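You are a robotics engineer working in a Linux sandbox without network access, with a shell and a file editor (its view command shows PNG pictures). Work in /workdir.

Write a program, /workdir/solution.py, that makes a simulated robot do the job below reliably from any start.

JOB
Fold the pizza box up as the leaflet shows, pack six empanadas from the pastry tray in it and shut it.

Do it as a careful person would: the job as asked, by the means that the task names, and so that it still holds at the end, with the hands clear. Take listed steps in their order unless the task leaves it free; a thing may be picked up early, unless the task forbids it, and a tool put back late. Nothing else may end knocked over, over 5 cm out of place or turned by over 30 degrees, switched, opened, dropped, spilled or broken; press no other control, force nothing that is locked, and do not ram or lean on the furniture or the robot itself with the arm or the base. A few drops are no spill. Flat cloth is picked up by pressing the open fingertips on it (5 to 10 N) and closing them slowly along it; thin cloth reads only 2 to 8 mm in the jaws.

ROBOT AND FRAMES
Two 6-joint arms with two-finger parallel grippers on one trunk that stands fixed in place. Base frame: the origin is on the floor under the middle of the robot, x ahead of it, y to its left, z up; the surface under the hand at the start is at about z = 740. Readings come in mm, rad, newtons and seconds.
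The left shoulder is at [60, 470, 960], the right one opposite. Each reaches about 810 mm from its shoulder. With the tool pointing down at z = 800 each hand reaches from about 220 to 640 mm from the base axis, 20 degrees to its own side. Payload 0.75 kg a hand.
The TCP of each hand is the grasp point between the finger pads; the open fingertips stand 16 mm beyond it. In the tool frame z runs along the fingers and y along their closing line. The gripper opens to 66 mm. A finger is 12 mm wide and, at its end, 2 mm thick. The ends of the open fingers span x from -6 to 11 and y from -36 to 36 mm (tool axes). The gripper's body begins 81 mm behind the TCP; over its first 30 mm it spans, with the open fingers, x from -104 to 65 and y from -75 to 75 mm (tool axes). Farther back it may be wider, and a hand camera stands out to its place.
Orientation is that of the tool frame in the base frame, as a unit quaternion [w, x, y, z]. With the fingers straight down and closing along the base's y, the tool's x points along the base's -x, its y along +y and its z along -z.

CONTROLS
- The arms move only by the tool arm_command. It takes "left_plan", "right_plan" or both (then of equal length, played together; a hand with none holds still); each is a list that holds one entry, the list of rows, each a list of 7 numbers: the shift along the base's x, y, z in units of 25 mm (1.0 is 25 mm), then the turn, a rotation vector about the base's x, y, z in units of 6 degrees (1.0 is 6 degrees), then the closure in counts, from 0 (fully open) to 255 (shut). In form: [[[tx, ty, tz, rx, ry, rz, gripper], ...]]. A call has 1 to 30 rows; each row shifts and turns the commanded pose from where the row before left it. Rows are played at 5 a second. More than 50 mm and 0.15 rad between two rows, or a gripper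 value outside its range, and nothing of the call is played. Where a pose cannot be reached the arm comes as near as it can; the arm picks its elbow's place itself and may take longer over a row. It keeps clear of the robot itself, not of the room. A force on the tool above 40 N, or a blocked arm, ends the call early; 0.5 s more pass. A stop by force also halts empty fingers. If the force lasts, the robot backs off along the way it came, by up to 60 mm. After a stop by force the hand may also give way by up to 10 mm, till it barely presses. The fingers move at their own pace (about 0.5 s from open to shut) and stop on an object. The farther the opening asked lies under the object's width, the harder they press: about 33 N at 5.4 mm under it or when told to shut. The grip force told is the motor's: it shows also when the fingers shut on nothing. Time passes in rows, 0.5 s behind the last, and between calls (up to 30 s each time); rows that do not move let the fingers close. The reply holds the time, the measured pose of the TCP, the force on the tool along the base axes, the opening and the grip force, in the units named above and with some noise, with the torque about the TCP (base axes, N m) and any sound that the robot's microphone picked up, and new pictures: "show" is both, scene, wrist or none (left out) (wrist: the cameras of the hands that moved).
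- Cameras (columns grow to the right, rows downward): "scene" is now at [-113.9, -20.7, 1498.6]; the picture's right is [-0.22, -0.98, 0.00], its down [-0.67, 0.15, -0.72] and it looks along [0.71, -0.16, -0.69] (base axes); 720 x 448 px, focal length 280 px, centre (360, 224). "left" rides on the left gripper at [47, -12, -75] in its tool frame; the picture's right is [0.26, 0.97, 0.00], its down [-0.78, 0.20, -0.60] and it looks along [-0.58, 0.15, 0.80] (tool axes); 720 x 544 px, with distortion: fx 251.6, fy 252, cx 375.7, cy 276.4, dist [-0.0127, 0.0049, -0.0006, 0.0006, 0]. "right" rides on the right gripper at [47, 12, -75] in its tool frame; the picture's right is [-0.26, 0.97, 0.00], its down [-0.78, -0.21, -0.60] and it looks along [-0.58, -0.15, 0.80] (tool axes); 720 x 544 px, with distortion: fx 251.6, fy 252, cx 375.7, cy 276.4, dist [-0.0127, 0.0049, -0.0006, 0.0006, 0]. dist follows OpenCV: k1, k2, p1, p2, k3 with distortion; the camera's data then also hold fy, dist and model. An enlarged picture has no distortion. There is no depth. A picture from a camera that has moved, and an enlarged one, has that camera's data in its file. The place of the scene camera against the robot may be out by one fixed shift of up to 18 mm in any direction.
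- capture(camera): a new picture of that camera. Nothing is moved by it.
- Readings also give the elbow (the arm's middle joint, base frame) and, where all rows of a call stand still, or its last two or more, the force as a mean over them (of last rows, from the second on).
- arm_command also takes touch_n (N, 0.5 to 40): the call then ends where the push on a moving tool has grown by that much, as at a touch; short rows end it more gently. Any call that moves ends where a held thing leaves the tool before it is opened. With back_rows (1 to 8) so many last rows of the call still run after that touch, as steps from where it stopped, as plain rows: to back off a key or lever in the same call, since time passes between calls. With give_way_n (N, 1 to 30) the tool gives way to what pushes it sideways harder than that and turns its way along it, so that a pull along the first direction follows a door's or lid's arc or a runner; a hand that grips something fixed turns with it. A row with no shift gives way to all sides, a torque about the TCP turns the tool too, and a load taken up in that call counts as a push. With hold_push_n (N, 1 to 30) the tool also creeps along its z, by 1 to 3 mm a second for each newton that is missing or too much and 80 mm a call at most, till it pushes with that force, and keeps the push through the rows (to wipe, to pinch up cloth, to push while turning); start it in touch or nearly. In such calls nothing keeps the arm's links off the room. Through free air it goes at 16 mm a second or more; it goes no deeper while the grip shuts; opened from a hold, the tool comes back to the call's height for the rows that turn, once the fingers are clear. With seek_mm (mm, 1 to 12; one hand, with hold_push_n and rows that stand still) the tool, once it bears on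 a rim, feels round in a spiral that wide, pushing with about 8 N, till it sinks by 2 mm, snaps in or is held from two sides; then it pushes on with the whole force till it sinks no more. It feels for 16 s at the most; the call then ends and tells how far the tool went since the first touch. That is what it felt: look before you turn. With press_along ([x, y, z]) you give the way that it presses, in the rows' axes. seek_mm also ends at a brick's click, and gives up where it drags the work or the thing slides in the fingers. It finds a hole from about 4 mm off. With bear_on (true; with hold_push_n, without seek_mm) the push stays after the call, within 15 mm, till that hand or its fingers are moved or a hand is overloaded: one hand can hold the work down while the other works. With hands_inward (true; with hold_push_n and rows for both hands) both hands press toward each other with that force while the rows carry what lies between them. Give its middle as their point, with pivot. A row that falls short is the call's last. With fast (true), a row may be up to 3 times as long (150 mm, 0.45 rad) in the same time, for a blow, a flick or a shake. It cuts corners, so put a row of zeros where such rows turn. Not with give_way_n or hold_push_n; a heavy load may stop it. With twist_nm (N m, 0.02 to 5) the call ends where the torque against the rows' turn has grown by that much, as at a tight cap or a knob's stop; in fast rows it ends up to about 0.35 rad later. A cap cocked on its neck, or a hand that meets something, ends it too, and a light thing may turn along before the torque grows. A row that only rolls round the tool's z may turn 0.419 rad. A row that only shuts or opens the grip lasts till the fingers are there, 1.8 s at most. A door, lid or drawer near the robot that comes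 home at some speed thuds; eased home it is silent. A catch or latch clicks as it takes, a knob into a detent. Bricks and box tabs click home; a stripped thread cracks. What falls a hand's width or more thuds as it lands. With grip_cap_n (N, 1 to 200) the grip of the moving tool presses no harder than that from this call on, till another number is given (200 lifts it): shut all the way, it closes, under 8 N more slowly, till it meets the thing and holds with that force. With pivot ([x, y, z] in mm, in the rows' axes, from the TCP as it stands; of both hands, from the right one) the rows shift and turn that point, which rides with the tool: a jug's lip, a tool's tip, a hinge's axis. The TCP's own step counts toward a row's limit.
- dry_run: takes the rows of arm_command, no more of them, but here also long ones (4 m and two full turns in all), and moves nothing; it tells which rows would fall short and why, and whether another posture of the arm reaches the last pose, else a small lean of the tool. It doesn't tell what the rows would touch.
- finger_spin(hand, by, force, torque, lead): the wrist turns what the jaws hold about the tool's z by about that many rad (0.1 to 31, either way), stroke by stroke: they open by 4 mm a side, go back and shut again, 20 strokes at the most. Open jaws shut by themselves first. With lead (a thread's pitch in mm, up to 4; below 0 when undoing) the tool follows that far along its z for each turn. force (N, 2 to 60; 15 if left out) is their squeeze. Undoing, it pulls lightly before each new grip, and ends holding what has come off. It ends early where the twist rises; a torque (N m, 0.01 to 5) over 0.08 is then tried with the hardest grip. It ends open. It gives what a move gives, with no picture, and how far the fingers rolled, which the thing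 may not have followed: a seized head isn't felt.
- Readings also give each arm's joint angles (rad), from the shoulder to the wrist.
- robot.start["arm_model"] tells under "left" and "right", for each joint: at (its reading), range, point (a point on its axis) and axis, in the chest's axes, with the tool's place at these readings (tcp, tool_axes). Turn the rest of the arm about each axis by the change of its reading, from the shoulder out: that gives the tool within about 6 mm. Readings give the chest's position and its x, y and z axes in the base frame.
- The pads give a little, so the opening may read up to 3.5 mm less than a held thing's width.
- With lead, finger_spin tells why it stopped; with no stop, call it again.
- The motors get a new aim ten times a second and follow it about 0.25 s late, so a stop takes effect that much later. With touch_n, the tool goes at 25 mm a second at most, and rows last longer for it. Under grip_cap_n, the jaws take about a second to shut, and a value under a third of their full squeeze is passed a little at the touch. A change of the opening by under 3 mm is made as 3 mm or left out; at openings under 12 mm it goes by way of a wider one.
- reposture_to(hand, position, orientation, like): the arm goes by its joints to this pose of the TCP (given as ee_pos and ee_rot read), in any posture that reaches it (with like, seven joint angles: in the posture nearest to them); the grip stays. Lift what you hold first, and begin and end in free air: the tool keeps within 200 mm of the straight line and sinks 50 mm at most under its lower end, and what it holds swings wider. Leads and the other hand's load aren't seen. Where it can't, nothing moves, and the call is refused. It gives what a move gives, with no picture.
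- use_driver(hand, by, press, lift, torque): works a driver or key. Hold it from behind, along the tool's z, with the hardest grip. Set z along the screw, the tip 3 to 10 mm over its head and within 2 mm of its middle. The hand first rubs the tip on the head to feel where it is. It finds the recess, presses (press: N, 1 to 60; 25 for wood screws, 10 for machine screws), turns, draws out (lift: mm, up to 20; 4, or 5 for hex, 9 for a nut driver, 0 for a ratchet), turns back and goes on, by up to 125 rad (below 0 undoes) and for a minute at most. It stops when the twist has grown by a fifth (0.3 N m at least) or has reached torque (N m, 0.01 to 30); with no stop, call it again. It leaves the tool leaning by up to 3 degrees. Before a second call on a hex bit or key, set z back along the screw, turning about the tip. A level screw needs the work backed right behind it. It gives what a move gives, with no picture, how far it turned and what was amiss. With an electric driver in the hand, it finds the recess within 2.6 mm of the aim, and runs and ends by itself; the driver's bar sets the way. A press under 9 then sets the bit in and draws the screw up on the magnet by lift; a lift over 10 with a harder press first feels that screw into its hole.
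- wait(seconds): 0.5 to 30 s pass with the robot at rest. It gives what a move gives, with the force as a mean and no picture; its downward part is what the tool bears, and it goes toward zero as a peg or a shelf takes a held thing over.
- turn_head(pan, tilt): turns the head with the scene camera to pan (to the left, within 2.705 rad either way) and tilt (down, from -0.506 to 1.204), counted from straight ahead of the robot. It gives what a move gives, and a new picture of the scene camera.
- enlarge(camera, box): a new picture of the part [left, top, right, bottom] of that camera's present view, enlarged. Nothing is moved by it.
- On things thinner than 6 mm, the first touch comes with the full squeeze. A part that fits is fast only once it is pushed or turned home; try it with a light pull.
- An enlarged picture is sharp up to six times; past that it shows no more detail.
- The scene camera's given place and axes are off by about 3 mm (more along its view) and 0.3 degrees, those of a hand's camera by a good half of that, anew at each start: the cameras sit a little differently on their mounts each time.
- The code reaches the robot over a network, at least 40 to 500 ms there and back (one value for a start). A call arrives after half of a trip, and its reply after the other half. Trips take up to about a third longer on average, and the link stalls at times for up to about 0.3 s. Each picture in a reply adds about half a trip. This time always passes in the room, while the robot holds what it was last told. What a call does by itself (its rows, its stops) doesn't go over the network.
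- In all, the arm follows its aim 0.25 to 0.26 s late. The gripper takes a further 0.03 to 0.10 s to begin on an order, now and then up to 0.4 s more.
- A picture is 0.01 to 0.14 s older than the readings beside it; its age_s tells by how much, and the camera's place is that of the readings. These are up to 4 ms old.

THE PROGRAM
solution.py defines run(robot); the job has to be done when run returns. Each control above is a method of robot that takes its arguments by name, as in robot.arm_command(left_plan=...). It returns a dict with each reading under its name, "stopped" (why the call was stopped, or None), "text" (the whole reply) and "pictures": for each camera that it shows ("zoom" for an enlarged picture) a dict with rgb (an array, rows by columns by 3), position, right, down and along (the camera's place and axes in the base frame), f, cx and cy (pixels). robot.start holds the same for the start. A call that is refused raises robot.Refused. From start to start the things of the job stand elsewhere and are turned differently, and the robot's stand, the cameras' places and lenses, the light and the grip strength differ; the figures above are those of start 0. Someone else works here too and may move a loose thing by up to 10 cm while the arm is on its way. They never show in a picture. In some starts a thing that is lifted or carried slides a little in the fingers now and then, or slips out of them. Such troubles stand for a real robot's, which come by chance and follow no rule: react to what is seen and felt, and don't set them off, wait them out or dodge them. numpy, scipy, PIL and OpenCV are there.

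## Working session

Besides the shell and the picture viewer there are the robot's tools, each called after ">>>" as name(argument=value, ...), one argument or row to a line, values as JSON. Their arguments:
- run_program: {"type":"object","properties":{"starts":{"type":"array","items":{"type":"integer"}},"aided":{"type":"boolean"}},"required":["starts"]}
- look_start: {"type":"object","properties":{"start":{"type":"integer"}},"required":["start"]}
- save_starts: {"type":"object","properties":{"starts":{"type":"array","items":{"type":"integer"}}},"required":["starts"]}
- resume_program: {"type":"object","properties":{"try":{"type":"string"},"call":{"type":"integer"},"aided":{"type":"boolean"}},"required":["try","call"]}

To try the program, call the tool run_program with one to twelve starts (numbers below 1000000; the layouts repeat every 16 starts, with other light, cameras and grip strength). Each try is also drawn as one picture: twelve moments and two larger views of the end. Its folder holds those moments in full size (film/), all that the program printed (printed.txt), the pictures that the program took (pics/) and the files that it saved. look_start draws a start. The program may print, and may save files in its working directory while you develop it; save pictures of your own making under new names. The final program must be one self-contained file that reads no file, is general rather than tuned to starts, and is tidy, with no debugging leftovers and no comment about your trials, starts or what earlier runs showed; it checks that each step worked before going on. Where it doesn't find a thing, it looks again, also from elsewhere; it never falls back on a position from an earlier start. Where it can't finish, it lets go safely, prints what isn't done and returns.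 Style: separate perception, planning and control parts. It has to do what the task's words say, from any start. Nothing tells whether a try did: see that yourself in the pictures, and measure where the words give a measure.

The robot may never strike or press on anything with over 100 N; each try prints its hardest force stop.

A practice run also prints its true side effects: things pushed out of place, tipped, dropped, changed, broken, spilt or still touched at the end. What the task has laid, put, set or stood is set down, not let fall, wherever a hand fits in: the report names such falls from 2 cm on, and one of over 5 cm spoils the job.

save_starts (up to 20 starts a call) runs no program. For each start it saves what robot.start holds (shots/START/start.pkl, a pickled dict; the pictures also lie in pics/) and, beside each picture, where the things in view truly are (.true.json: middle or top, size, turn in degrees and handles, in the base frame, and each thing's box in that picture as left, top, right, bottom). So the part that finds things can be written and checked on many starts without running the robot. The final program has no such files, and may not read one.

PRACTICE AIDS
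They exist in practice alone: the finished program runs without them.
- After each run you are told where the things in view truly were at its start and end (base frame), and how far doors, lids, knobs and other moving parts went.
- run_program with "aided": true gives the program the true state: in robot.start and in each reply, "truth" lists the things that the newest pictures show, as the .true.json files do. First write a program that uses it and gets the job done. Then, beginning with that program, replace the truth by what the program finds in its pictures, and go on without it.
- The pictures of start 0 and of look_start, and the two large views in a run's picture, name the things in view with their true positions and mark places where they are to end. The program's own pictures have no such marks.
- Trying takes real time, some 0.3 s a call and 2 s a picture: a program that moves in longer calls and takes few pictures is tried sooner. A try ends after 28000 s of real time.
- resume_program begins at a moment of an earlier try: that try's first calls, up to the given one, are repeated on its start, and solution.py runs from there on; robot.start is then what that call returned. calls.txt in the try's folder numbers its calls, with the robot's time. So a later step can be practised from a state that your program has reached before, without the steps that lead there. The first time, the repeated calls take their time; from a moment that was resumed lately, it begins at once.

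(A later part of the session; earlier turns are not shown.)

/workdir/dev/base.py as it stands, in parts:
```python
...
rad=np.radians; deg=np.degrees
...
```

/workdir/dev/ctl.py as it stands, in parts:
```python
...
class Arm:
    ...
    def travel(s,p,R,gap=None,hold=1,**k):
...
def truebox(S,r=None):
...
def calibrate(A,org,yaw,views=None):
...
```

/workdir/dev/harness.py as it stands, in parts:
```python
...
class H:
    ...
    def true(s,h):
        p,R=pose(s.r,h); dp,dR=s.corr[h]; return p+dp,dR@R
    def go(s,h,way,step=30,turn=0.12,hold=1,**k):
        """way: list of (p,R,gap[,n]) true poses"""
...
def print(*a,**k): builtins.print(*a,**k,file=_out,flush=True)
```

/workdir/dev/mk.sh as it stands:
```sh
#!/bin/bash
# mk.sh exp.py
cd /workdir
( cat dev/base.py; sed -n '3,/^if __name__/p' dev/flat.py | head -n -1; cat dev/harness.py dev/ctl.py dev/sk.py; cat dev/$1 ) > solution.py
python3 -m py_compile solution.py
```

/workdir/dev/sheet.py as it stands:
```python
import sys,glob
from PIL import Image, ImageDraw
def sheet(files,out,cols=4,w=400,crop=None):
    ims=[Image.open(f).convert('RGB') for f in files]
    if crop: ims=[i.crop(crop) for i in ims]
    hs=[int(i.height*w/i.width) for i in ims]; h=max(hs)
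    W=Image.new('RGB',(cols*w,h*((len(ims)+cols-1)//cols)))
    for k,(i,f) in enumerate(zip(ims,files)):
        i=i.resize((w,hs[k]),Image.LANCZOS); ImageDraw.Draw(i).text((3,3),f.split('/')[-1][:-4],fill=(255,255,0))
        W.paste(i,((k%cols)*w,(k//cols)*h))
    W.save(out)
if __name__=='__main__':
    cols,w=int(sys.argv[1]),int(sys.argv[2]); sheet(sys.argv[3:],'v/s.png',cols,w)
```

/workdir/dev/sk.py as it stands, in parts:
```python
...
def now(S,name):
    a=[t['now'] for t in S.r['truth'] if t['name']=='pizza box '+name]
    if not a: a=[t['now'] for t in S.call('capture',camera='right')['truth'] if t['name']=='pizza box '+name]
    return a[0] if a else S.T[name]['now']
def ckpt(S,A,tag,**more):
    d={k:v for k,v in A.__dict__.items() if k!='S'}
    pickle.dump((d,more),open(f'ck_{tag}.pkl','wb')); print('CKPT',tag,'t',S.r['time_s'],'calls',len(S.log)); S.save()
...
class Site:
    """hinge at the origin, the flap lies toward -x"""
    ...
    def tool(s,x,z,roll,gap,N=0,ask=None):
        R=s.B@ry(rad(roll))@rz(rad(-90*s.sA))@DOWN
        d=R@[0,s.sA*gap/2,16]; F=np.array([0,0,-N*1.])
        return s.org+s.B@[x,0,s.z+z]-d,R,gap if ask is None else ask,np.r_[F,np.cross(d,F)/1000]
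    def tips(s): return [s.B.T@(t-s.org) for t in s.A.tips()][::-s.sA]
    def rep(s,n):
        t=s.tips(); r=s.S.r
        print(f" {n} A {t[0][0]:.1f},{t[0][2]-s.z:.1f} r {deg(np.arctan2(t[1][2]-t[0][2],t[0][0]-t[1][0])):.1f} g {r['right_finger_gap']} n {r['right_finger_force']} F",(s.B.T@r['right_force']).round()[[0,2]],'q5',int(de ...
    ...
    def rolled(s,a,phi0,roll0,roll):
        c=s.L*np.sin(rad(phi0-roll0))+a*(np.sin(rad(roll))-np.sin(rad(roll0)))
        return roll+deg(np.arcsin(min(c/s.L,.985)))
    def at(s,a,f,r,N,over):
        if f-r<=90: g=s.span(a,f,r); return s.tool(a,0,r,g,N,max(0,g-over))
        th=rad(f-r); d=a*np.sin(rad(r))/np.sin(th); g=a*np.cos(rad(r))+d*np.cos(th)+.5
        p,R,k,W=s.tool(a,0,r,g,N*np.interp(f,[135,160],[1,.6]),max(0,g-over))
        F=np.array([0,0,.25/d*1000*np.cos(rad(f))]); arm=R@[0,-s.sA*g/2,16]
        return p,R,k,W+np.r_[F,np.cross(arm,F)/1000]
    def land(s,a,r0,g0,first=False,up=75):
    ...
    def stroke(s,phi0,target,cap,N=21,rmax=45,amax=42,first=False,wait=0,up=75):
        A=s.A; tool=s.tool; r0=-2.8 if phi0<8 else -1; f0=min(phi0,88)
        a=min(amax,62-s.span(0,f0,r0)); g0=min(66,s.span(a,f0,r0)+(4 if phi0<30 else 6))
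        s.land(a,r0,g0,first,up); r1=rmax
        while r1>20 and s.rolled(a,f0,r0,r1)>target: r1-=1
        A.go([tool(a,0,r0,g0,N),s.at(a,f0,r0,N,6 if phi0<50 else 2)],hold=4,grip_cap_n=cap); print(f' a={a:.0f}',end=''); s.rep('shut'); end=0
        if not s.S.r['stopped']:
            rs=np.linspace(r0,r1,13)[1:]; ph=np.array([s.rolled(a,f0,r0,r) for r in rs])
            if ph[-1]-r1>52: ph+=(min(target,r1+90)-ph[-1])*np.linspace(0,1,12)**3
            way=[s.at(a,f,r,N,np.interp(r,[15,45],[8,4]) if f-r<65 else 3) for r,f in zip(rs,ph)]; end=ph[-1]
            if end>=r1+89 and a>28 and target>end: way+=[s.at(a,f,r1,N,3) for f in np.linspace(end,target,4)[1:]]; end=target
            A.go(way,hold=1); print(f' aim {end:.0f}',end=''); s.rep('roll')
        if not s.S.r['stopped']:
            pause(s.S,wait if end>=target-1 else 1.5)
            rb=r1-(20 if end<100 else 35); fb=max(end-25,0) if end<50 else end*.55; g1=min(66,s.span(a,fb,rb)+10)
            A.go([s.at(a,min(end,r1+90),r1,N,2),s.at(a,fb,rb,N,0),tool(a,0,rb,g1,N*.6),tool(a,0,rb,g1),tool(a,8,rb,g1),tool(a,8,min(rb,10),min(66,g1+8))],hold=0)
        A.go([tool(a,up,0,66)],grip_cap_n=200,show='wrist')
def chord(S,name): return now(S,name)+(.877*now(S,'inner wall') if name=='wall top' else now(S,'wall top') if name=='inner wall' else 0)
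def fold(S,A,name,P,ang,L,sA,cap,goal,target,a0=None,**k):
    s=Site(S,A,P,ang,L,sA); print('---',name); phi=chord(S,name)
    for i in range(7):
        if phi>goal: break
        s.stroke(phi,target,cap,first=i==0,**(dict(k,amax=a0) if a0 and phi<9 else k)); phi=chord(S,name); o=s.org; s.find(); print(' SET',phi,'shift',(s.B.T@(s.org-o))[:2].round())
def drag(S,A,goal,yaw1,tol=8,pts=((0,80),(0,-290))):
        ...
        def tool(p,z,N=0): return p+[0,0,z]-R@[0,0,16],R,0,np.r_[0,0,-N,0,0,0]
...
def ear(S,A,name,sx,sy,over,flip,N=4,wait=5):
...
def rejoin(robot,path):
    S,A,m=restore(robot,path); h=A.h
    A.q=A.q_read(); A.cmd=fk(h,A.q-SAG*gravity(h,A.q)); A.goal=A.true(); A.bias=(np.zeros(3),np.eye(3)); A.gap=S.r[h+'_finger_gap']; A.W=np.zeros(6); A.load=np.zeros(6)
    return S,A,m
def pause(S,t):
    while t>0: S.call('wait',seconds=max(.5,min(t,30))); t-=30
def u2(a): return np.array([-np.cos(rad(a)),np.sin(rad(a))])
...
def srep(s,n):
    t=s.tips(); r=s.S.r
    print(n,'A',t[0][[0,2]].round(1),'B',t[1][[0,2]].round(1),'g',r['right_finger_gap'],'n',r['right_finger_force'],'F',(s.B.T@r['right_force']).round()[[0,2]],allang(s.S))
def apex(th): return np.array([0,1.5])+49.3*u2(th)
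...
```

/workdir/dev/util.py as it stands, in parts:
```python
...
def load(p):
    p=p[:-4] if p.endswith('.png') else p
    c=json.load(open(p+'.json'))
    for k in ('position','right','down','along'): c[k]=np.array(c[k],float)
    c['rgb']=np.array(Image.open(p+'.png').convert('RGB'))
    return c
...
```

```bash
cd /workdir; grep -n "calibrate" dev/e1[5-7].py | head -3; sed -n 1,8p dev/e16.py; python3 - <<'EOF'
s=open('dev/sk.py').read()
s=s.replace("""s.rep('shut'); end=0
        if not s.S.r['stopped']:
""","""s.rep('shut'); end=0
        if not s.S.r['stopped']:
            e=s.tips()[0][0]-a
            if e<-2.5:
                a+=e; A.bias=(A.bias[0],A.bias[1]); A.go([s.at(a,f0,r0,N,6 if phi0<50 else 2)],hold=2); s.rep('again')
""")
s+='''def lock3(S,A,a=30):
    s=Site(S,A,(0,111.6),-90,52,-1); s.z=0; th0=now(S,'front wall'); t0=now(S,'wall top'); i0=now(S,'inner wall')
    def st(th,top,inn,roll,gap,N,dx=0,lift=0):
        o=th+top+inn; H2=apex(th)+6.6*u2(th+top); P=H2+a*u2(o)+1.5*u2(o-90)
        if o<200: P=P-1*u2(roll+180)
        if gap is None: gap=P[0]+1.5
        return s.tool(P[0]+dx-lift*.3,P[1]+lift,roll,gap,N)
    A.travel(*st(th0,t0,i0,-10,50,0,lift=50)[:3]); A.go([st(th0,t0,i0,-10,50,0,lift=12)],free=True)
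    A.go([st(*k) for k in ((th0,t0,i0,-10,50,0),(58,3,96,-10,50,3,2),(70,4,97,-10,50,5,4),(82,5,97,-8,48,6,6))],step=5); srep(s,'82')
    A.go([st(*k) for k in ((91,5,97,-5,42,6,8),(91,8,120,0,None,6,7))],step=5,grip_cap_n=40); srep(s,'120')
    if S.r['stopped']: return
    A.go([st(*k) for k in ((91,20,130,0,None,8,6),(91,50,115,0,None,8,5),(90,75,100,0,None,8,5),(90,90,90,0,None,8,5))],step=5); srep(s,'down')
    p,R,g,W=st(90,90,90,0,None,8,5); A.go([(p,R,0,W)],hold=3); srep(s,'shut')
    tA=s.tips()[0]; xB=tA[0]-8.5; l=51-tA[2]
    for ro in (0,6,12,18,24,30):
        g=(8.5+l*np.sin(rad(ro)))/np.cos(rad(ro)); z=51-l*np.cos(rad(ro))-g*np.sin(rad(ro))
        A.go([s.tool(xB+8.5,z,ro,g,20,0)],step=5,show='wrist'); srep(s,ro)
    A.go([s.tool(xB+8.5,z,0,20)],grip_cap_n=200,hold=2); srep(s,'open')
    p,R=A.goal; A.go([(p,R,40)],hold=1); A.go([(p+[0,0,90],R,66)],show='wrist'); srep(s,'up')
'''
open('dev/sk.py','w').write(s)
EOF
cat > dev/e26.py <<'EOF'
def run(robot):
    S=H(robot); A=Arm(S,'right',np.zeros(13)); org,yaw=truebox(S)
    calibrate(A,org,yaw)
    drag(S,A,np.array([420,-340]),0)
    fold(S,A,'left side',(126.5,60),180,49.5,1,11,85,144,wait=15)
    drag(S,A,np.array([445,-340]),0)
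    fold(S,A,'right side',(-126.5,10),0,49.5,-1,12,85,144,wait=15)
    ckpt(S,A,'sides')
    ear(S,A,'right front ear',-1,1,152,1)
    ear(S,A,'right back ear',-1,-1,152,-1)
    drag(S,A,np.array([410,-370]),0)
    ear(S,A,'left back ear',1,-1,152,1)
    ear(S,A,'left front ear',1,1,152,-1)
    ckpt(S,A,'ears')
    fold(S,A,'inner wall',(0,167.5),-90,47,-1,12,84,146,a0=2.5,wait=8)
    ckpt(S,A,'top')
    if now(S,'wall top')>30: return
    fold(S,A,'front wall',(0,111.6),-90,57.5,-1,12,47,89,wait=8,up=105,amax=14)
    ckpt(S,A,'front')
    lock3(S,A)
    ckpt(S,A,'lock')
EOF
bash dev/mk.sh e26.py
```

```text
dev/e15.py:3:    calibrate(A,org,yaw); ckpt(S,A,'cal')
def run(robot):
    S,A,_=restore(robot,'/workdir/runs/025_start3/ck_cal.pkl'); h='right'
    A.q=A.q_read(); A.cmd=fk(h,A.q-SAG*gravity(h,A.q)); A.goal=A.true(); A.bias=(np.zeros(3),np.eye(3)); A.gap=S.r['right_finger_gap']
    name='right side'
    for target,wait in ((130,0),(130,20),(150,0),(175,0),(175,15)):
        s=Site(S,A,(-126.5,10),0,49.5,-1); tool=s.tool; phi0=now(S,name); N=20
        a=min(48,61-s.span(0,min(phi0,90),0)); g=s.span(a,min(phi0,90),0); g0=min(66,g+5)
        A.go([tool(a,75,0,g0)],free=True); A.go([tool(a,8,0,g0)],free=True)
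```

>>> run_program(
  starts=[3],
  aided=true,
)

```text
start 3: the program ran to its end; ended at 568 s after 288 calls; force stops 0; side effects: none; picture: runs/036_start3/film.png
truly, at the start (base frame, mm): pizza box middle [447.0, -328.0, 741.0], turned -178.0 degrees; empanada middle [448.0, 58.0, 758.0], turned -75.0 degrees; pizza box inside top [447.0, -330.0, 743.0], turned -178.0 degrees; empanada middle [367.0, 41.0, 758.0], turned -81.0 degrees; empanada middle [529.0, 75.0, 758.0], turned -82.0 degrees; empanada middle [506.0, 189.0, 758.0], turned -76.0 degrees; empanada middle [343.0, 155.0, 758.0], turned -74.0 degrees; empanada middle [424.0, 172.0, 758.0], turned -80.0 degrees; pastry tray middle [437.0, 115.0, 746.0], turned -78.0 degrees; pizza box right front ear middle [291.0, -197.0, 741.0], turned to 0.0 degrees (shut 90.0, open 0.0); pizza box wall top middle [440.0, -164.0, 741.0], turned to -0.0 degrees (shut 90.0, open 0.0); pizza box inner wall middle [439.0, -137.0, 741.0], turned to 0.0 degrees (shut 90.0, open 0.0); pizza box front wall middle [442.0, -192.0, 741.0], turned to -0.0 degrees (shut 90.0, open 0.0); pizza box right side middle [296.0, -334.0, 741.0], turned to 0.0 degrees (shut 90.0, open 0.0); pizza box left front ear middle [592.0, -185.0, 741.0], turned to 0.0 degrees (shut 90.0, open 0.0); pizza box right back ear middle [302.0, -470.0, 741.0], turned to 0.0 degrees (shut 90.0, open 0.0)
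truly, at the end (base frame, mm): pizza box middle [460.0, -402.0, 742.0], turned -168.0 degrees; empanada middle [448.0, 58.0, 758.0], turned -75.0 degrees; pizza box inside top [461.0, -404.0, 743.0], turned -168.0 degrees; empanada middle [367.0, 41.0, 758.0], turned -81.0 degrees; empanada middle [529.0, 75.0, 758.0], turned -82.0 degrees; empanada middle [506.0, 189.0, 758.0], turned -76.0 degrees; empanada middle [343.0, 155.0, 758.0], turned -74.0 degrees; empanada middle [424.0, 172.0, 758.0], turned -80.0 degrees; pizza box inner wall middle [436.0, -286.0, 792.0], turned to 85.6 degrees (shut 90.0, open 0.0); pizza box wall top middle [431.0, -263.0, 784.0], turned to 30.9 degrees (shut 90.0, open 0.0); pizza box front wall middle [435.0, -278.0, 761.0], turned to 52.3 degrees (shut 90.0, open 0.0); pizza box right front ear middle [341.0, -314.0, 768.0], turned to 84.6 degrees (shut 90.0, open 0.0); pizza box right side middle [335.0, -428.0, 766.0], turned to 86.4 degrees (shut 90.0, open 0.0); pizza box left side middle [586.0, -376.0, 766.0], turned to 85.9 degrees (shut 90.0, open 0.0); pizza box right back ear middle [384.0, -532.0, 768.0], turned to 83.7 degrees (shut 90.0, open 0.0); pizza box left back ear middle [582.0, -490.0, 768.0], turned to 84.4 degrees (shut 90.0, open 0.0)
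truly, parts that move: pizza box right front ear turns from 90 (shut) to 0 (open) degrees: 0 at the start, -23.2 to 135.4 on the way, 84.6 at the end; pizza box wall top turns from 90 (shut) to 0 (open) degrees: -0 at the start, -0.1 to 59.2 on the way, 30.9 at the end; pizza box inner wall turns from 90 (shut) to 0 (open) degrees: 0 at the start, 0 to 147.2 on the way, 85.6 at the end; pizza box front wall turns from 90 (shut) to 0 (open) degrees: -0 at the start, -0.1 to 90.6 on the way, 52.3 at the end; pizza box right side turns from 90 (shut) to 0 (open) degrees: 0 at the start, 0 to 144.4 on the way, 86.4 at the end; pizza box left front ear turns from 90 (shut) to 0 (open) degrees: 0 at the start, -18.8 to 132.8 on the way, 78.9 at the end; pizza box right back ear turns from 90 (shut) to 0 (open) degrees: 0 at the start, -23.2 to 143.5 on the way, 83.7 at the end; pizza box left side turns from 90 (shut) to 0 (open) degrees: 0 at the start, 0 to 142.8 on the way, 85.9 at the end
```

```bash
cd /workdir; d=$(ls -d runs/* | tail -1); cat $d/out.txt | cut -c1-260; tail -3 $d/printed.txt; python3 dev/sheet.py 4 330 $(ls $d/pics/*right.png | tail -8)
```

```text
cal 6 [ 0.71  0.   -0.01 -4.21  0.09 -3.68 -0.76  6.85  0.09  0.06 -0.14  0.3   0.02  1.98  0.72 -2.06] rms 0.61
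drag [ 447. -328.] 2.3
drag [ 431. -342.] 360.0
drag [ 424. -342.] 0.5
--- left side
 land 1.3,1.6 F11 a=12 shut A 8.6,-1.0 r -2.5 g 58.0 n 4.9 F [-11.  19.] q5 67  | again A 6.2,-1.1 r -2.8 g 55.5 n 5.6 F [ 4. 17.] q5 68  | aim 55 roll A 9.6,0.3 r 44.4 g 47.5 n 0.1 F [-6. 16.] q5 20 ls=5.2 | SET 5.2 shift [5. 1.]
 land -1.4,-0.4 F4 a=13 shut A 9.6,-0.4 r -2.6 g 59.1 n 6.7 F [-9. 19.] q5 66  | again A 9.7,-0.5 r -2.6 g 59.0 n 11.9 F [ 5. 18.] q5 66  |STOP  the held thing left the tool; the commanded  aim 62 roll A 9.6,0.7 r 44.6 g 49.0 n 0.1 F [2. 7.] q5 20 ls=24.2 | SE
 land 1.7,-0.4 F12 a=17 shut A 18.3,-0.2 r -1.5 g 62.4 n 11.1 F [-1. 20.] q5 60  |STOP  the held thing left the tool; the commanded  aim 87 roll A 17.1,1.3 r 44.7 g 43.9 n 0.1 F [0. 6.] q5 21 ls=84.7 | SET 43.3 shift [8. 2.]
 land -0.9,-0.0 F10 a=25 shut A 24.5,-0.2 r -0.7 g 57.3 n 2.8 F [-5. 23.] q5 57 ls=45.1 | aim 135 roll A 26.3,1.0 r 45.3 g 16.6 n 3.3 F [-8. 19.] q5 25 ls=135.9 lfe=-2.6 lbe=-2.5 | SET 75.6 shift [5. 2.]
 land 2.1,0.2 F8 land -0.1,-0.2 F12 a=42 shut A 42.0,-0.0 r -1.3 g 54.0 n 2.5 F [-0. 23.] q5 53 ls=75.6 lfe=-0.9 lbe=-1.0 | aim 144 roll A 38.8,1.1 r 44.7 g 23.6 n 5.4 F [-8. 17.] q5 27 ls=141.2 lfe=-13.3 lbe=-13.3 | SET 85.1 shift [2. 2.]
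drag [ 396. -355.] 1.9
drag [ 448. -336.] -2.9
drag [ 458. -339.] -1.7
drag [ 446. -342.] -0.2
--- right side
 land -3.2,1.1 F27 land 0.3,0.2 F21 a=12 shut A 10.9,-0.3 r -2.2 g 60.8 n 11.3 F [-9. 33.] q5 22 ls=84.9 | aim 59 roll A 11.4,0.6 r 45.4 g 53.8 n 7.7 F [-11.  24.] q5 82 rs=59.5 | SET 29.5 shift [1. 1.]
 land 1.1,-0.2 F22 a=19 shut A 17.6,-0.0 r -0.9 g 60.1 n 9.0 F [-1. 23.] q5 25 rs=23.8 | aim 96 roll A 16.9,1.1 r 45.5 g 43.7 n 10.7 F [-11.  28.] q5 83 rs=88.2 | SET 46.7 shift [2. 1.]
 land 0.3,0.2 F13 a=28 shut A 23.9,-0.1 r -0.9 g 56.9 n 2.6 F [ 0. 16.] q5 26 rs=47.3 | again A 22.5,-0.0 r -1.3 g 53.8 n 4.9 F [11. 14.] q5 26 rs=50.6 |STOP  the held thing left the tool; the commanded  aim 135 roll A 17.4,0.8 r 46.0 g 14.8 n 1.8 F [1. 8.] q5
 land -1.0,-0.0 F14 a=42 shut A 39.6,-0.4 r -0.7 g 56.8 n 0.0 F [-3. 20.] q5 29 rs=70.5 | aim 144 roll A 38.9,0.2 r 45.4 g 23.6 n 5.5 F [-11.  25.] q5 90 rs=142.7 rfe=-17.3 rbe=-17.3 | SET 86.1 shift [2. 3.]
CKPT sides t 246.2 calls 118
--- right front ear
rfe=-0.1 rs=85.8 lfe=-7.1 rbe=-10.2 box[465.0, -338.0, 742.0],178.0,t0
rfe=135.2 rs=83.3 box[436.0, -369.0, 741.0],165.0,t0 [4.5, 4.8, 1.8]
rfe=79.3 box[437.0, -367.0, 742.0],164.0,t0
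--- right back ear
rbe=-1.2 lbe=-7.0 box[440.0, -367.0, 742.0],164.0,t0
rbe=143.4 box[432.0, -359.0, 741.0],168.0,t0 [1.3, -2.2, 9.2]
rbe=84.4 box[431.0, -358.0, 742.0],168.0,t0
drag [ 431. -358.] -12.1
drag [ 451. -371.] -8.3
drag [ 404. -372.] -4.4
drag [ 419. -370.] -1.8
drag [ 411. -371.] -1.1
--- left back ear
lbe=-1.3 box[411.0, -371.0, 741.0],179.0,t0
lbe=144.5 ls=81.6 box[419.0, -358.0, 741.0],175.0,t0 [-4.9, -1.2, 5.3]
lbe=85.0 ls=82.7 box[421.0, -357.0, 742.0],174.0,t0
--- left front ear
lfe=-0.5 box[418.0, -358.0, 742.0],175.0,t0
lfe=132.4 ls=79.7 box[452.0, -401.0, 743.0],-169.0,t1 [-8.5, -1.5, 1.1]
lfe=77.5 box[454.0, -396.0, 742.0],-169.0,t0
CKPT ears t 385.3 calls 179
--- inner wall
 land 2.1,1.6 F13 land -2.0,-0.1 F9 land -1.1,0.1 F9 a=2 shut A 1.3,-0.3 r -2.7 g 48.4 n 11.2 F [-5. 18.] q5 47  | aim 50 roll A 2.6,0.3 r 44.3 g 46.8 n 7.5 F [-0. 20.] q5 53 iw=38.4 wt=11.0 | SET 16.599999999999998 shift [-0. -0.]
 land 0.4,-0.5 F12 a=17 shut A 17.5,0.2 r -1.0 g 61.4 n 11.6 F [-3. 22.] q5 45 iw=17.0 wt=0.3 | aim 79 roll A 13.1,0.5 r 45.0 g 47.2 n 3.7 F [-4. 20.] q5 54 iw=60.4 wt=11.7 | SET 31.9 shift [3. 0.]
 land 1.5,0.4 F10 a=22 shut A 23.3,-0.1 r -1.1 g 61.0 n 11.4 F [-0. 21.] q5 45 iw=31.7 wt=1.0 | aim 135 roll A 22.1,-0.5 r 44.6 g 15.1 n 2.8 F [ 0. 22.] q5 54 iw=128.3 wt=9.0 | SET 75.5 shift [-0. -1.]
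 land 0.7,-0.3 F9 a=42 shut A 42.9,-0.1 r -1.1 g 52.5 n 0.1 F [-1. 20.] q5 43 wt=1.4 iw=74.1 | aim 146 roll A 40.3,-0.7 r 44.8 g 19.2 n 0.1 F [-1. 23.] q5 56 iw=147.2 wt=5.6 | SET 86.80000000000001 shift [ 1. -1.]
CKPT top t 464.3 calls 220
--- front wall
 land -0.0,1.6 F13 a=4 shut A 1.9,-0.6 r -2.5 g 60.1 n 9.2 F [-5. 20.] q5 43 iw=88.4 wt=1.4 | again A 1.8,-0.6 r -2.4 g 60.0 n 11.5 F [-1. 17.] q5 44  | aim 49 roll A -0.6,0.0 r 45.1 g 54.1 n 2.6 F [-3. 19.] q5 57 fw=46.2 wt=2.6 | SET 18.0 shift [ 1. -1.]
 land 2.4,-0.6 F12 land -0.1,0.1 F12 a=7 shut A 6.0,-0.1 r -1.4 g 59.4 n 7.4 F [-0. 24.] q5 42 fw=18.0 wt=1.5 iw=85.7 | aim 70 roll A 3.8,0.4 r 44.6 g 51.3 n 4.6 F [ 0. 19.] q5 57 fw=69.1 rfe=85.1 lfe=84.4 rs=81.3 | SET 35.6 shift [-2.  1.]
 land -1.0,0.3 F8 a=14 shut A 12.2,-0.3 r -1.1 g 55.4 n 2.1 F [-1. 20.] q5 42 fw=35.6 rfe=79.3 lfe=77.8 | aim 88 roll A 12.1,-0.0 r 38.3 g 43.1 n 0.0 F [-1. 14.] q5 53 fw=87.0 rfe=89.0 lfe=88.9 | SET 45.6 shift [-0. -1.]
 land 1.3,-0.3 F13 a=14 shut A 15.2,-0.3 r -1.5 g 49.6 n 3.1 F [ 1. 30.] q5 42 fw=47.2 rfe=79.3 lfe=77.8 | aim 89 roll A 15.6,-0.1 r 29.5 g 37.5 n 0.0 F [ 3. 23.] q5 47 fw=90.3 rfe=90.0 lfe=90.0 | SET 51.6 shift [-1.  4.]
CKPT front t 542.7 calls 260
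82 A [25.8 55.5] B [-20.3  48.8] g 46.6 n 0.1 F [-3.  4.] fw=81 iw=103 lbe=84 ls=85 rbe=84 rfe=110 rs=84 wt=2 box 456,-401,741 y12 t0
120 A [33.2 39.4] B [ 5.5 39.2] g 27.7 n 0.2 F [-2.  6.] fw=88 iw=126 lbe=84 ls=87 rbe=84 rfe=89 rs=87 wt=4 box 457,-405,741 y12 t0
down A [21.7 31.3] B [ 5.4 31.2] g 16.3 n 14.7 F [ 6. 25.] fw=90 iw=130 lbe=84 ls=88 rbe=84 rfe=90 rs=88 wt=27 box 461,-402,742 y12 t0
shut A [17.6 28.5] B [ 5.8 28.5] g 11.8 n 22.7 F [ 3. 20.] fw=91 iw=127 lbe=84 ls=88 rbe=84 rfe=90 rs=88 wt=43 box 461,-402,742 y12 t0
0 A [16.3 27.1] B [ 6.3 27.1] g 10.0 n 20.2 F [-5. 18.] fw=91 iw=124 lbe=84 ls=88 rbe=84 rfe=90 rs=88 wt=50 box 460,-403,742 y12 t0
6 A [15.3 25.9] B [ 6.3 26.8] g 9.1 n 18.0 F [-5. 15.] fw=91 iw=122 lbe=84 ls=88 rbe=84 rfe=90 rs=88 wt=57 box 459,-404,741 y12 t0
12 A [15.9 24.5] B [ 5.5 26.6] g 10.6 n 20.9 F [-3. 15.] fw=91 iw=121 lbe=84 ls=88 rbe=84 rfe=90 rs=88 wt=59 box 459,-404,741 y12 t0
18 A [16.1 22.9] B [ 3.3 26.9] g 13.4 n 22.5 F [-4. 15.] fw=91 iw=120 lbe=84 ls=88 rbe=84 rfe=90 rs=88 wt=59 box 459,-404,741 y12 t0
24 A [16.  20.7] B [ 0.8 27.1] g 16.5 n 22.2 F [-3. 16.] fw=91 iw=120 lbe=84 ls=88 rbe=84 rfe=90 rs=88 wt=59 box 459,-404,741 y12 t0
30 A [15.9 18.1] B [-1.6 27.8] g 20.1 n 23.1 F [-3. 16.] fw=91 iw=120 lbe=84 ls=88 rbe=84 rfe=90 rs=88 wt=59 box 459,-404,741 y12 t0
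open A [17.6 25. ] B [-1. 25.] g 18.6 n 2.0 F [1. 0.] fw=90 iw=120 lbe=84 ls=88 rbe=84 rfe=90 rs=88 wt=42 box 459,-396,743 y12 t1
up A [ 41.4 109.6] B [-24.6 109.2] g 66.0 n 0.1 F [ 0. -4.] fw=52 iw=86 lbe=84 ls=86 rbe=84 rfe=85 rs=86 wt=31 box 460,-402,742 y12 t0
CKPT lock t 567.7 calls 288
```

```bash
cd /workdir; grep -n " 385\.[0-9] s" runs/036_start3/calls.txt; python3 - <<'EOF'
s=open('dev/sk.py').read()
s+='''def wall_last(S,A,a=5,N=21):
    s=Site(S,A,(0,111.6),-90,52,-1); f0=now(S,'front wall'); r0=-1; s.z=5
    g0=66; s.land(a,r0,g0,True,110)
    A.go([s.tool(a,0,r0,g0,N)],hold=1); srep(s,'landed')
    A.go([s.tool(a,0,r0,g0,N)]+[s.at(a,f0,r0,N,2)],hold=4,grip_cap_n=25); srep(s,'shut')
    way=[s.at(a,min(89,s.rolled(a,f0,r0,r)),r,N,3) for r in np.linspace(r0,38,10)[1:]]
    A.go(way); srep(s,'up')
    for r in (28,18,8,0):
        A.go([s.at(a,90,r,N,5)],show='wrist'); srep(s,r)
    pause(S,8); srep(s,'held')
    A.go([s.tool(a,0,0,50,N),s.tool(a,0,0,60)],grip_cap_n=200); srep(s,'open'); A.go([s.tool(a+10,110,0,66)],show='wrist'); srep(s,'out')
def lock4(S,A,e=26):
    s=Site(S,A,(0,111.6),-90,52,-1); s.z=0; th0=now(S,'front wall'); ps0=chord(S,'wall top'); a=53.6-e
    def st(th,top,inn,roll,gap,N,dx=0,lift=0,a=a):
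        o=th+top+inn; H2=apex(th)+6.6*u2(th+top); face=roll+110
        if o<face: P=H2+47*u2(o)+1.5*u2(o-90)-e*u2(face)
        else: P=H2+(a-6.6)*u2(o)+1.5*u2(o-90)
        if o<200: P=P-2*u2(roll+180)
        if gap is None: gap=P[0]+1.5
        return s.tool(P[0]+dx-lift*.6,P[1]+lift,roll,gap,N)
    A.travel(*st(th0,ps0,0,35,46,0,lift=50)[:3]); A.go([st(th0,ps0,0,35,46,0,lift=12)],free=True,show='wrist'); srep(s,'hover')
    for k in ((th0,ps0,0,35,46,0),(54,66,0,35,46,3,2),(66,72,0,35,46,4,4),(80,72,2,30,46,6,6),(91,72,4,15,46,6,8),(91,88,8,0,46,8,8),(91,92,30,0,None,10,8),(91,92,55,0,None,8,7),(90,92,76,0,None,8,6),(90,90,90,0,None,8,6)):
        A.go([st(*k)],step=5,show='wrist',grip_cap_n=30); srep(s,k[:3])
        if S.r['stopped']: break
    else:
        p,R,g,W=st(*k); A.go([(p,R,0,W)],hold=3,show='wrist'); srep(s,'shut')
    p,R=A.goal; A.go([(p,R,max(30,A.gap))],hold=2); A.go([(p+[0,0,90],R,66)],show='wrist'); srep(s,'up')
'''
open('dev/sk.py','w').write(s)
EOF
cat > dev/e27.py <<'EOF'
def run(robot):
    S,A,_=rejoin(robot,'/workdir/runs/036_start3/ck_ears.pkl')
    drag(S,A,np.array([420,-350]),0)
    fold(S,A,'wall top',(0,160.9),-90,53.6,-1,12,81,140,wait=8)
    ckpt(S,A,'top')
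    fold(S,A,'front wall',(0,111.6),-90,52,-1,12,38,89,wait=1.5,up=95,amax=14)
    ckpt(S,A,'front')
    wall_last(S,A)
    ckpt(S,A,'flat')
    lock4(S,A)
    ckpt(S,A,'lock')
EOF
bash dev/mk.sh e27.py
```

```text
179:179 385.3 s arm_command
180:180 385.4 s capture
```

>>> resume_program(
  try="runs/036_start3",
  call=179,
  aided=true,
)

```text
start 3: the program ran to its end; ended at 618 s after 145 calls; force stops 2, the hardest at 46 N; side effects: none; picture: runs/037_start3/film.png
truly, at the start (base frame, mm): pizza box middle [447.0, -328.0, 741.0], turned -178.0 degrees; empanada middle [448.0, 58.0, 758.0], turned -75.0 degrees; pizza box inside top [447.0, -330.0, 743.0], turned -178.0 degrees; empanada middle [367.0, 41.0, 758.0], turned -81.0 degrees; empanada middle [529.0, 75.0, 758.0], turned -82.0 degrees; empanada middle [506.0, 189.0, 758.0], turned -76.0 degrees; empanada middle [343.0, 155.0, 758.0], turned -74.0 degrees; empanada middle [424.0, 172.0, 758.0], turned -80.0 degrees; pastry tray middle [437.0, 115.0, 746.0], turned -78.0 degrees; pizza box right front ear middle [291.0, -197.0, 741.0], turned to 0.0 degrees (shut 90.0, open 0.0); pizza box wall top middle [440.0, -164.0, 741.0], turned to -0.0 degrees (shut 90.0, open 0.0); pizza box inner wall middle [439.0, -137.0, 741.0], turned to 0.0 degrees (shut 90.0, open 0.0); pizza box front wall middle [442.0, -192.0, 741.0], turned to -0.0 degrees (shut 90.0, open 0.0); pizza box right side middle [296.0, -334.0, 741.0], turned to 0.0 degrees (shut 90.0, open 0.0); pizza box left front ear middle [592.0, -185.0, 741.0], turned to 0.0 degrees (shut 90.0, open 0.0); pizza box right back ear middle [302.0, -470.0, 741.0], turned to 0.0 degrees (shut 90.0, open 0.0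)
truly, at the end (base frame, mm): pizza box middle [418.0, -412.0, 742.0], turned -176.0 degrees; empanada middle [448.0, 58.0, 758.0], turned -75.0 degrees; pizza box inside top [418.0, -414.0, 743.0], turned -176.0 degrees; empanada middle [367.0, 41.0, 758.0], turned -81.0 degrees; empanada middle [529.0, 75.0, 758.0], turned -82.0 degrees; empanada middle [506.0, 189.0, 758.0], turned -76.0 degrees; empanada middle [343.0, 155.0, 758.0], turned -74.0 degrees; empanada middle [424.0, 172.0, 758.0], turned -80.0 degrees; pizza box inner wall middle [410.0, -290.0, 801.0], turned to 1.5 degrees (shut 90.0, open 0.0); pizza box wall top middle [409.0, -271.0, 781.0], turned to 83.9 degrees (shut 90.0, open 0.0); pizza box front wall middle [410.0, -284.0, 760.0], turned to 49.3 degrees (shut 90.0, open 0.0); pizza box right front ear middle [312.0, -307.0, 768.0], turned to 84.0 degrees (shut 90.0, open 0.0); pizza box left side middle [546.0, -404.0, 766.0], turned to 85.2 degrees (shut 90.0, open 0.0); pizza box right side middle [290.0, -420.0, 766.0], turned to 86.3 degrees (shut 90.0, open 0.0); pizza box left back ear middle [526.0, -517.0, 768.0], turned to 83.7 degrees (shut 90.0, open 0.0); pizza box right back ear middle [325.0, -530.0, 768.0], turned to 82.9 degrees (shut 90.0, open 0.0)
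truly, parts that move: pizza box right front ear turns from 90 (shut) to 0 (open) degrees: 0 at the start, -23.2 to 135.4 on the way, 84 at the end; pizza box wall top turns from 90 (shut) to 0 (open) degrees: -0 at the start, -0 to 139.9 on the way, 83.9 at the end; pizza box inner wall turns from 90 (shut) to 0 (open) degrees: 0 at the start, -2.2 to 12.8 on the way, 1.5 at the end; pizza box front wall turns from 90 (shut) to 0 (open) degrees: -0 at the start, -0.1 to 89.1 on the way, 49.3 at the end; pizza box right side turns from 90 (shut) to 0 (open) degrees: 0 at the start, 0 to 144.4 on the way, 86.3 at the end; pizza box left front ear turns from 90 (shut) to 0 (open) degrees: 0 at the start, -18.8 to 132.8 on the way, 80.5 at the end; pizza box right back ear turns from 90 (shut) to 0 (open) degrees: 0 at the start, -23.2 to 143.5 on the way, 82.9 at the end; pizza box left side turns from 90 (shut) to 0 (open) degrees: 0 at the start, 0 to 142.8 on the way, 85.2 at the end
```

```bash
cd /workdir; d=$(ls -d runs/* | tail -1); cat $d/out.txt | cut -c1-260; tail -3 $d/printed.txt; python3 dev/sheet.py 6 240 $(ls $d/pics/*right.png | tail -18)
```

```text
drag [ 454. -396.] 11.5
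drag [ 392. -352.] 5.6
drag [ 429. -349.] 3.9
drag [ 416. -348.] 1.7
--- wall top
 land -1.0,2.1 F13 a=8 shut A 5.8,-0.5 r -2.2 g 61.0 n 11.5 F [-10.  16.] q5 51 rfe=79.1 lfe=77.5 rs=83.5 ls=79.8 | again A 5.8,-0.5 r -2.3 g 61.0 n 11.3 F [-3. 15.] q5 51  | aim 52 roll A 5.2,-0.9 r 44.5 g 49.5 n 0.0 F [-5. 17.] q5 43 wt=11.4 iw=-1.2 rbe=83.8
 land 2.1,-0.4 F7 land 1.5,-0.3 F12 a=9 shut A 10.8,-0.0 r -1.5 g 63.4 n 10.6 F [-1. 24.] q5 49  | aim 64 roll A 7.8,0.3 r 44.7 g 53.7 n 2.6 F [-2. 20.] q5 44 iw=12.8 wt=50.8 | SET 23.4984 shift [ 1. -0.]
 land 0.5,0.1 F8 a=13 shut A 13.2,-0.2 r -0.7 g 60.4 n 8.7 F [-6. 18.] q5 48 iw=0.0 wt=24.2 |STOP  the held thing left the tool; the commanded  aim 81 roll A 10.4,-0.0 r 45.3 g 48.1 n 0.0 F [1. 8.] q5 44 iw=9.0 wt=66.9 | SET 34.1647 shift [7. 1.]
 land 2.5,-0.1 F9 land 0.7,-0.2 F13 a=17 shut A 18.1,-0.0 r -1.5 g 59.8 n 9.3 F [ 0. 24.] q5 47 iw=1.1 wt=33.6 | aim 135 roll A 17.3,0.5 r 44.9 g 10.9 n 5.0 F [-0. 21.] q5 45 iw=6.5 wt=131.6 rfe=82.1 lfe=82.1 | SET 73.2155 shift [-0. -1.]
 land 1.2,0.2 F7 a=42 shut A 43.2,-0.1 r -1.3 g 56.5 n 0.0 F [-2. 20.] q5 45 wt=71.9 iw=1.5 rfe=79.4 lfe=77.8 | aim 140 roll A 41.4,0.0 r 44.0 g 23.0 n 0.0 F [-2. 22.] q5 46 iw=6.8 wt=139.8 rfe=86.9 lfe=86.9 | SET 84.3155 shift [ 1. -4.]
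CKPT top t 513.1 calls 67
--- front wall
 land -0.0,1.8 F16 a=10 shut A 5.4,-0.5 r -2.6 g 58.2 n 4.3 F [-5. 18.] q5 45 wt=83.0 iw=1.5 rfe=79.3 lfe=77.8 | again A 4.7,-0.4 r -2.7 g 56.1 n 11.2 F [ 2. 18.] q5 45 wt=88.4 | aim 52 roll A 2.9,0.5 r 44.8 g 48.0 n 0.1 F [-2. 20.] q5 47 fw=37.5 wt=91.4 rs=82
 land 1.6,-0.5 F8 a=12 shut A 13.6,-0.1 r -1.1 g 59.7 n 9.4 F [-4. 17.] q5 43 fw=17.9 wt=83.3 | aim 74 roll A 11.5,0.3 r 44.8 g 47.3 n 0.0 F [-2. 18.] q5 48 fw=57.3 wt=82.3 rfe=82.0 lfe=80.9 rs=81.0 | SET 30.8 shift [11. -2.]
 land 3.6,-0.2 F17 land -0.8,0.1 F19 a=14 shut A 12.6,-0.2 r -1.6 g 54.2 n 3.1 F [ 4. 26.] q5 42 fw=30.7 rfe=79.3 lfe=77.8 | aim 89 roll A 12.6,0.5 r 42.3 g 41.8 n 3.9 F [ 2. 22.] q5 47 fw=87.2 wt=71.7 rfe=103.4 lfe=106.0 | SET 46.5 shift [-2.  2.]
CKPT front t 568.7 calls 98
 land 2.3,-0.9 F11 land 1.4,0.1 F14landed A [6.6 4.1] B [-59.4   2.1] g 66.0 n 0.2 F [ 2. 22.] fw=46 lbe=84 ls=80 rbe=83 rfe=79 rs=81 wt=72 box 413,-375,741 y3 t0
shut A [-0.1  4.2] B [-38.4   3.2] g 38.3 n 0.0 F [-7. 19.] fw=46 lbe=84 ls=80 rbe=83 rfe=79 rs=81 wt=72 box 414,-369,741 y3 t0
up A [0.6 4.4] B [-24.9  24. ] g 32.2 n 0.0 F [-3. 21.] fw=89 lbe=84 ls=81 rbe=83 rfe=102 rs=82 wt=69 box 414,-369,741 y3 t0
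STOP  the held thing left the tool; the commanded 28 A [-3.5  4.8] B [-25.2  16.8] g 24.8 n 1.8 F [-0.  3.] fw=85 lbe=84 ls=82 rbe=83 rfe=93 rs=83 wt=65 box 415,-370,742 y2 t0
18 A [-0.3  4.4] B [-17.5  10.2] g 18.1 n 3.8 F [-5. 18.] fw=84 iw=-2 lbe=84 ls=82 rbe=83 rfe=89 rs=83 wt=56 box 414,-373,742 y3 t0
8 A [3.4 6.2] B [-12.3   8.5] g 15.9 n 18.0 F [-4. 16.] fw=75 iw=-2 lbe=84 ls=82 rbe=83 rfe=87 rs=83 wt=53 box 415,-378,742 y3 t0
0 A [6.3 6.7] B [-9.4  6.8] g 15.7 n 16.8 F [-4. 15.] fw=68 iw=-2 lbe=84 ls=82 rbe=83 rfe=86 rs=83 wt=53 box 415,-382,742 y3 t0
held A [6.4 6.7] B [-9.2  6.8] g 15.6 n 17.3 F [-5. 15.] fw=68 iw=-2 lbe=84 ls=82 rbe=83 rfe=86 rs=83 wt=53 box 415,-382,742 y3 t0
STOP  the force on the tool passed its limit at 40open A [25.4  4.4] B [-28.4   4.1] g 53.8 n 1.1 F [-1.  9.] fw=49 lbe=84 ls=82 rbe=83 rfe=81 rs=83 wt=67 box 416,-394,742 y3 t0
out A [ 13.1 119.3] B [-52.9 120.3] g 66.0 n 0.0 F [ 1. -3.] fw=49 lbe=84 ls=82 rbe=83 rfe=81 rs=83 wt=68 box 416,-389,742 y3 t0
CKPT flat t 599.9 calls 124
hover A [-39.3  86.4] B [-76.8 113. ] g 46.0 n 0.1 F [-1.  1.] fw=49 lfe=80 ls=82 rbe=83 rfe=81 rs=83 wt=68 box 416,-389,742 y3 t0
(49.3, 67.5123, 0) A [-33.5  75. ] B [-71.1 101.5] g 46.0 n 0.0 F [0. 3.] fw=49 lfe=80 ls=82 rbe=83 rfe=81 rs=83 wt=68 box 416,-389,742 y3 t0
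(54, 66, 0) A [-24.3  71. ] B [-62.1  97.1] g 45.9 n 0.1 F [-1. -1.] fw=49 lfe=80 ls=82 rbe=83 rfe=81 rs=83 wt=77 box 416,-389,742 y3 t0
(66, 72, 0) A [-0.4 66.6] B [-38.2  92.6] g 45.9 n 0.1 F [-1.  1.] fw=51 lbe=84 ls=82 rbe=83 rfe=81 rs=83 wt=87 box 417,-398,742 y3 t0
(80, 72, 2) A [18.3 61.2] B [-21.2  83.7] g 45.5 n 0.0 F [-2.  0.] fw=54 iw=2 lbe=84 ls=82 rbe=83 rfe=83 rs=82 wt=96 box 416,-407,742 y3 t0
(91, 72, 4) A [30.6 59.1] B [-13.4  70.8] g 45.5 n 0.0 F [1. 6.] fw=65 iw=2 lbe=84 ls=83 rbe=83 rfe=97 rs=83 wt=97 box 416,-409,742 y3 t0
(91, 88, 8) A [32.7 54.3] B [-13.3  54.3] g 46.0 n 0.4 F [ 2. 18.] fw=66 iw=4 lbe=84 ls=88 rbe=83 rfe=98 rs=89 wt=102 box 417,-409,741 y3 t0
STOP  the force on the tool passed its limit at 46(91, 92, 30) A [28.6 54.3] B [ 1.  54.2] g 27.6 n 0.1 F [-0.  6.] fw=66 iw=6 lbe=84 ls=89 rbe=83 rfe=98 rs=89 wt=101 box 418,-405,741 y3 t0
up A [ 46.9 149.6] B [-19.1 149.8] g 66.0 n 0.0 F [ 0. -4.] fw=49 iw=2 lbe=84 ls=85 rbe=83 rfe=84 rs=86 wt=84 box 418,-412,742 y4 t0
CKPT lock t 617.7 calls 145
```

```bash
cd /workdir; cat > /tmp/t.py <<'EOF'
import json,glob,numpy as np
for s in range(16):
    T={}; E=[]
    for f in glob.glob(f'shots/{s}/*.true.json')+glob.glob(f'shots/{s}/*/*.true.json'):
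        d=json.load(open(f)); d=d if isinstance(d,list) else d.get('things',d)
        for t in d:
            if t['name']=='empanada':
                if t['centre'] not in [e['centre'] for e in E]: E.append(t)
            T[t['name']]=t
    t=T['pastry tray']; c=np.array(t['centre'][:2]); a=np.radians(t['yaw']); R=np.array([[np.cos(a),-np.sin(a)],[np.sin(a),np.cos(a)]]); sx,sy=t['size'][:2]
    C=np.array([c+R@[i*sx/2,j*sy/2] for i in(-1,1) for j in(-1,1)]); C=C[np.argsort(C[:,1])[:2]]
    L=[t for n,t in T.items() if 'leaflet' in n]
    print(s,t['centre'][:2],t['yaw'],t['size'],'right corners',C.round().tolist(),'emp miny',min(e['centre'][1] for e in E),'leaf',[(l.get('centre'),l.get('yaw'),l.get('size')) for l in L])
print(E[0]); print(L)
EOF
python3 /tmp/t.py
```

```text
0 [447.0, 163.0] -93.0 [235.0, 270.0, 12.0] right corners [[576.0, 39.0], [306.0, 53.0]] emp miny 100.0 leaf []
1 [435.0, 113.0] 4.0 [235.0, 270.0, 12.0] right corners [[327.0, -30.0], [562.0, -13.0]] emp miny 26.0 leaf []
2 [391.0, 164.0] 79.0 [235.0, 270.0, 12.0] right corners [[501.0, 23.0], [236.0, 74.0]] emp miny 91.0 leaf []
3 [437.0, 115.0] -78.0 [235.0, 270.0, 12.0] right corners [[329.0, -28.0], [593.0, 28.0]] emp miny 41.0 leaf []
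4 [495.0, 110.0] -95.0 [235.0, 270.0, 12.0] right corners [[619.0, -19.0], [350.0, 5.0]] emp miny 44.0 leaf []
5 [450.0, 42.0] -92.0 [235.0, 270.0, 12.0] right corners [[581.0, -80.0], [311.0, -71.0]] emp miny -18.0 leaf []
6 [333.0, 46.0] -95.0 [235.0, 270.0, 12.0] right corners [[457.0, -83.0], [188.0, -59.0]] emp miny -19.0 leaf []
7 [396.0, 198.0] -88.0 [235.0, 270.0, 12.0] right corners [[265.0, 76.0], [535.0, 85.0]] emp miny 137.0 leaf []
8 [389.0, 41.0] -87.0 [235.0, 270.0, 12.0] right corners [[260.0, -83.0], [530.0, -69.0]] emp miny -22.0 leaf []
9 [328.0, 92.0] -93.0 [235.0, 270.0, 12.0] right corners [[457.0, -32.0], [187.0, -18.0]] emp miny 30.0 leaf []
10 [405.0, 110.0] 174.0 [235.0, 270.0, 12.0] right corners [[508.0, -37.0], [274.0, -12.0]] emp miny 22.0 leaf []Traceback (most recent call last):
  File "/tmp/t.py", line 10, in <module>
    t=T['pastry tray']; c=np.array(t['centre'][:2]); a=np.radians(t['yaw']); R=np.array([[np.cos(a),-np.sin(a)],[np.sin(a),np.cos(a)]]); sx,sy=t['size'][:2]
      ~^^^^^^^^^^^^^^^
KeyError: 'pastry tray'
```

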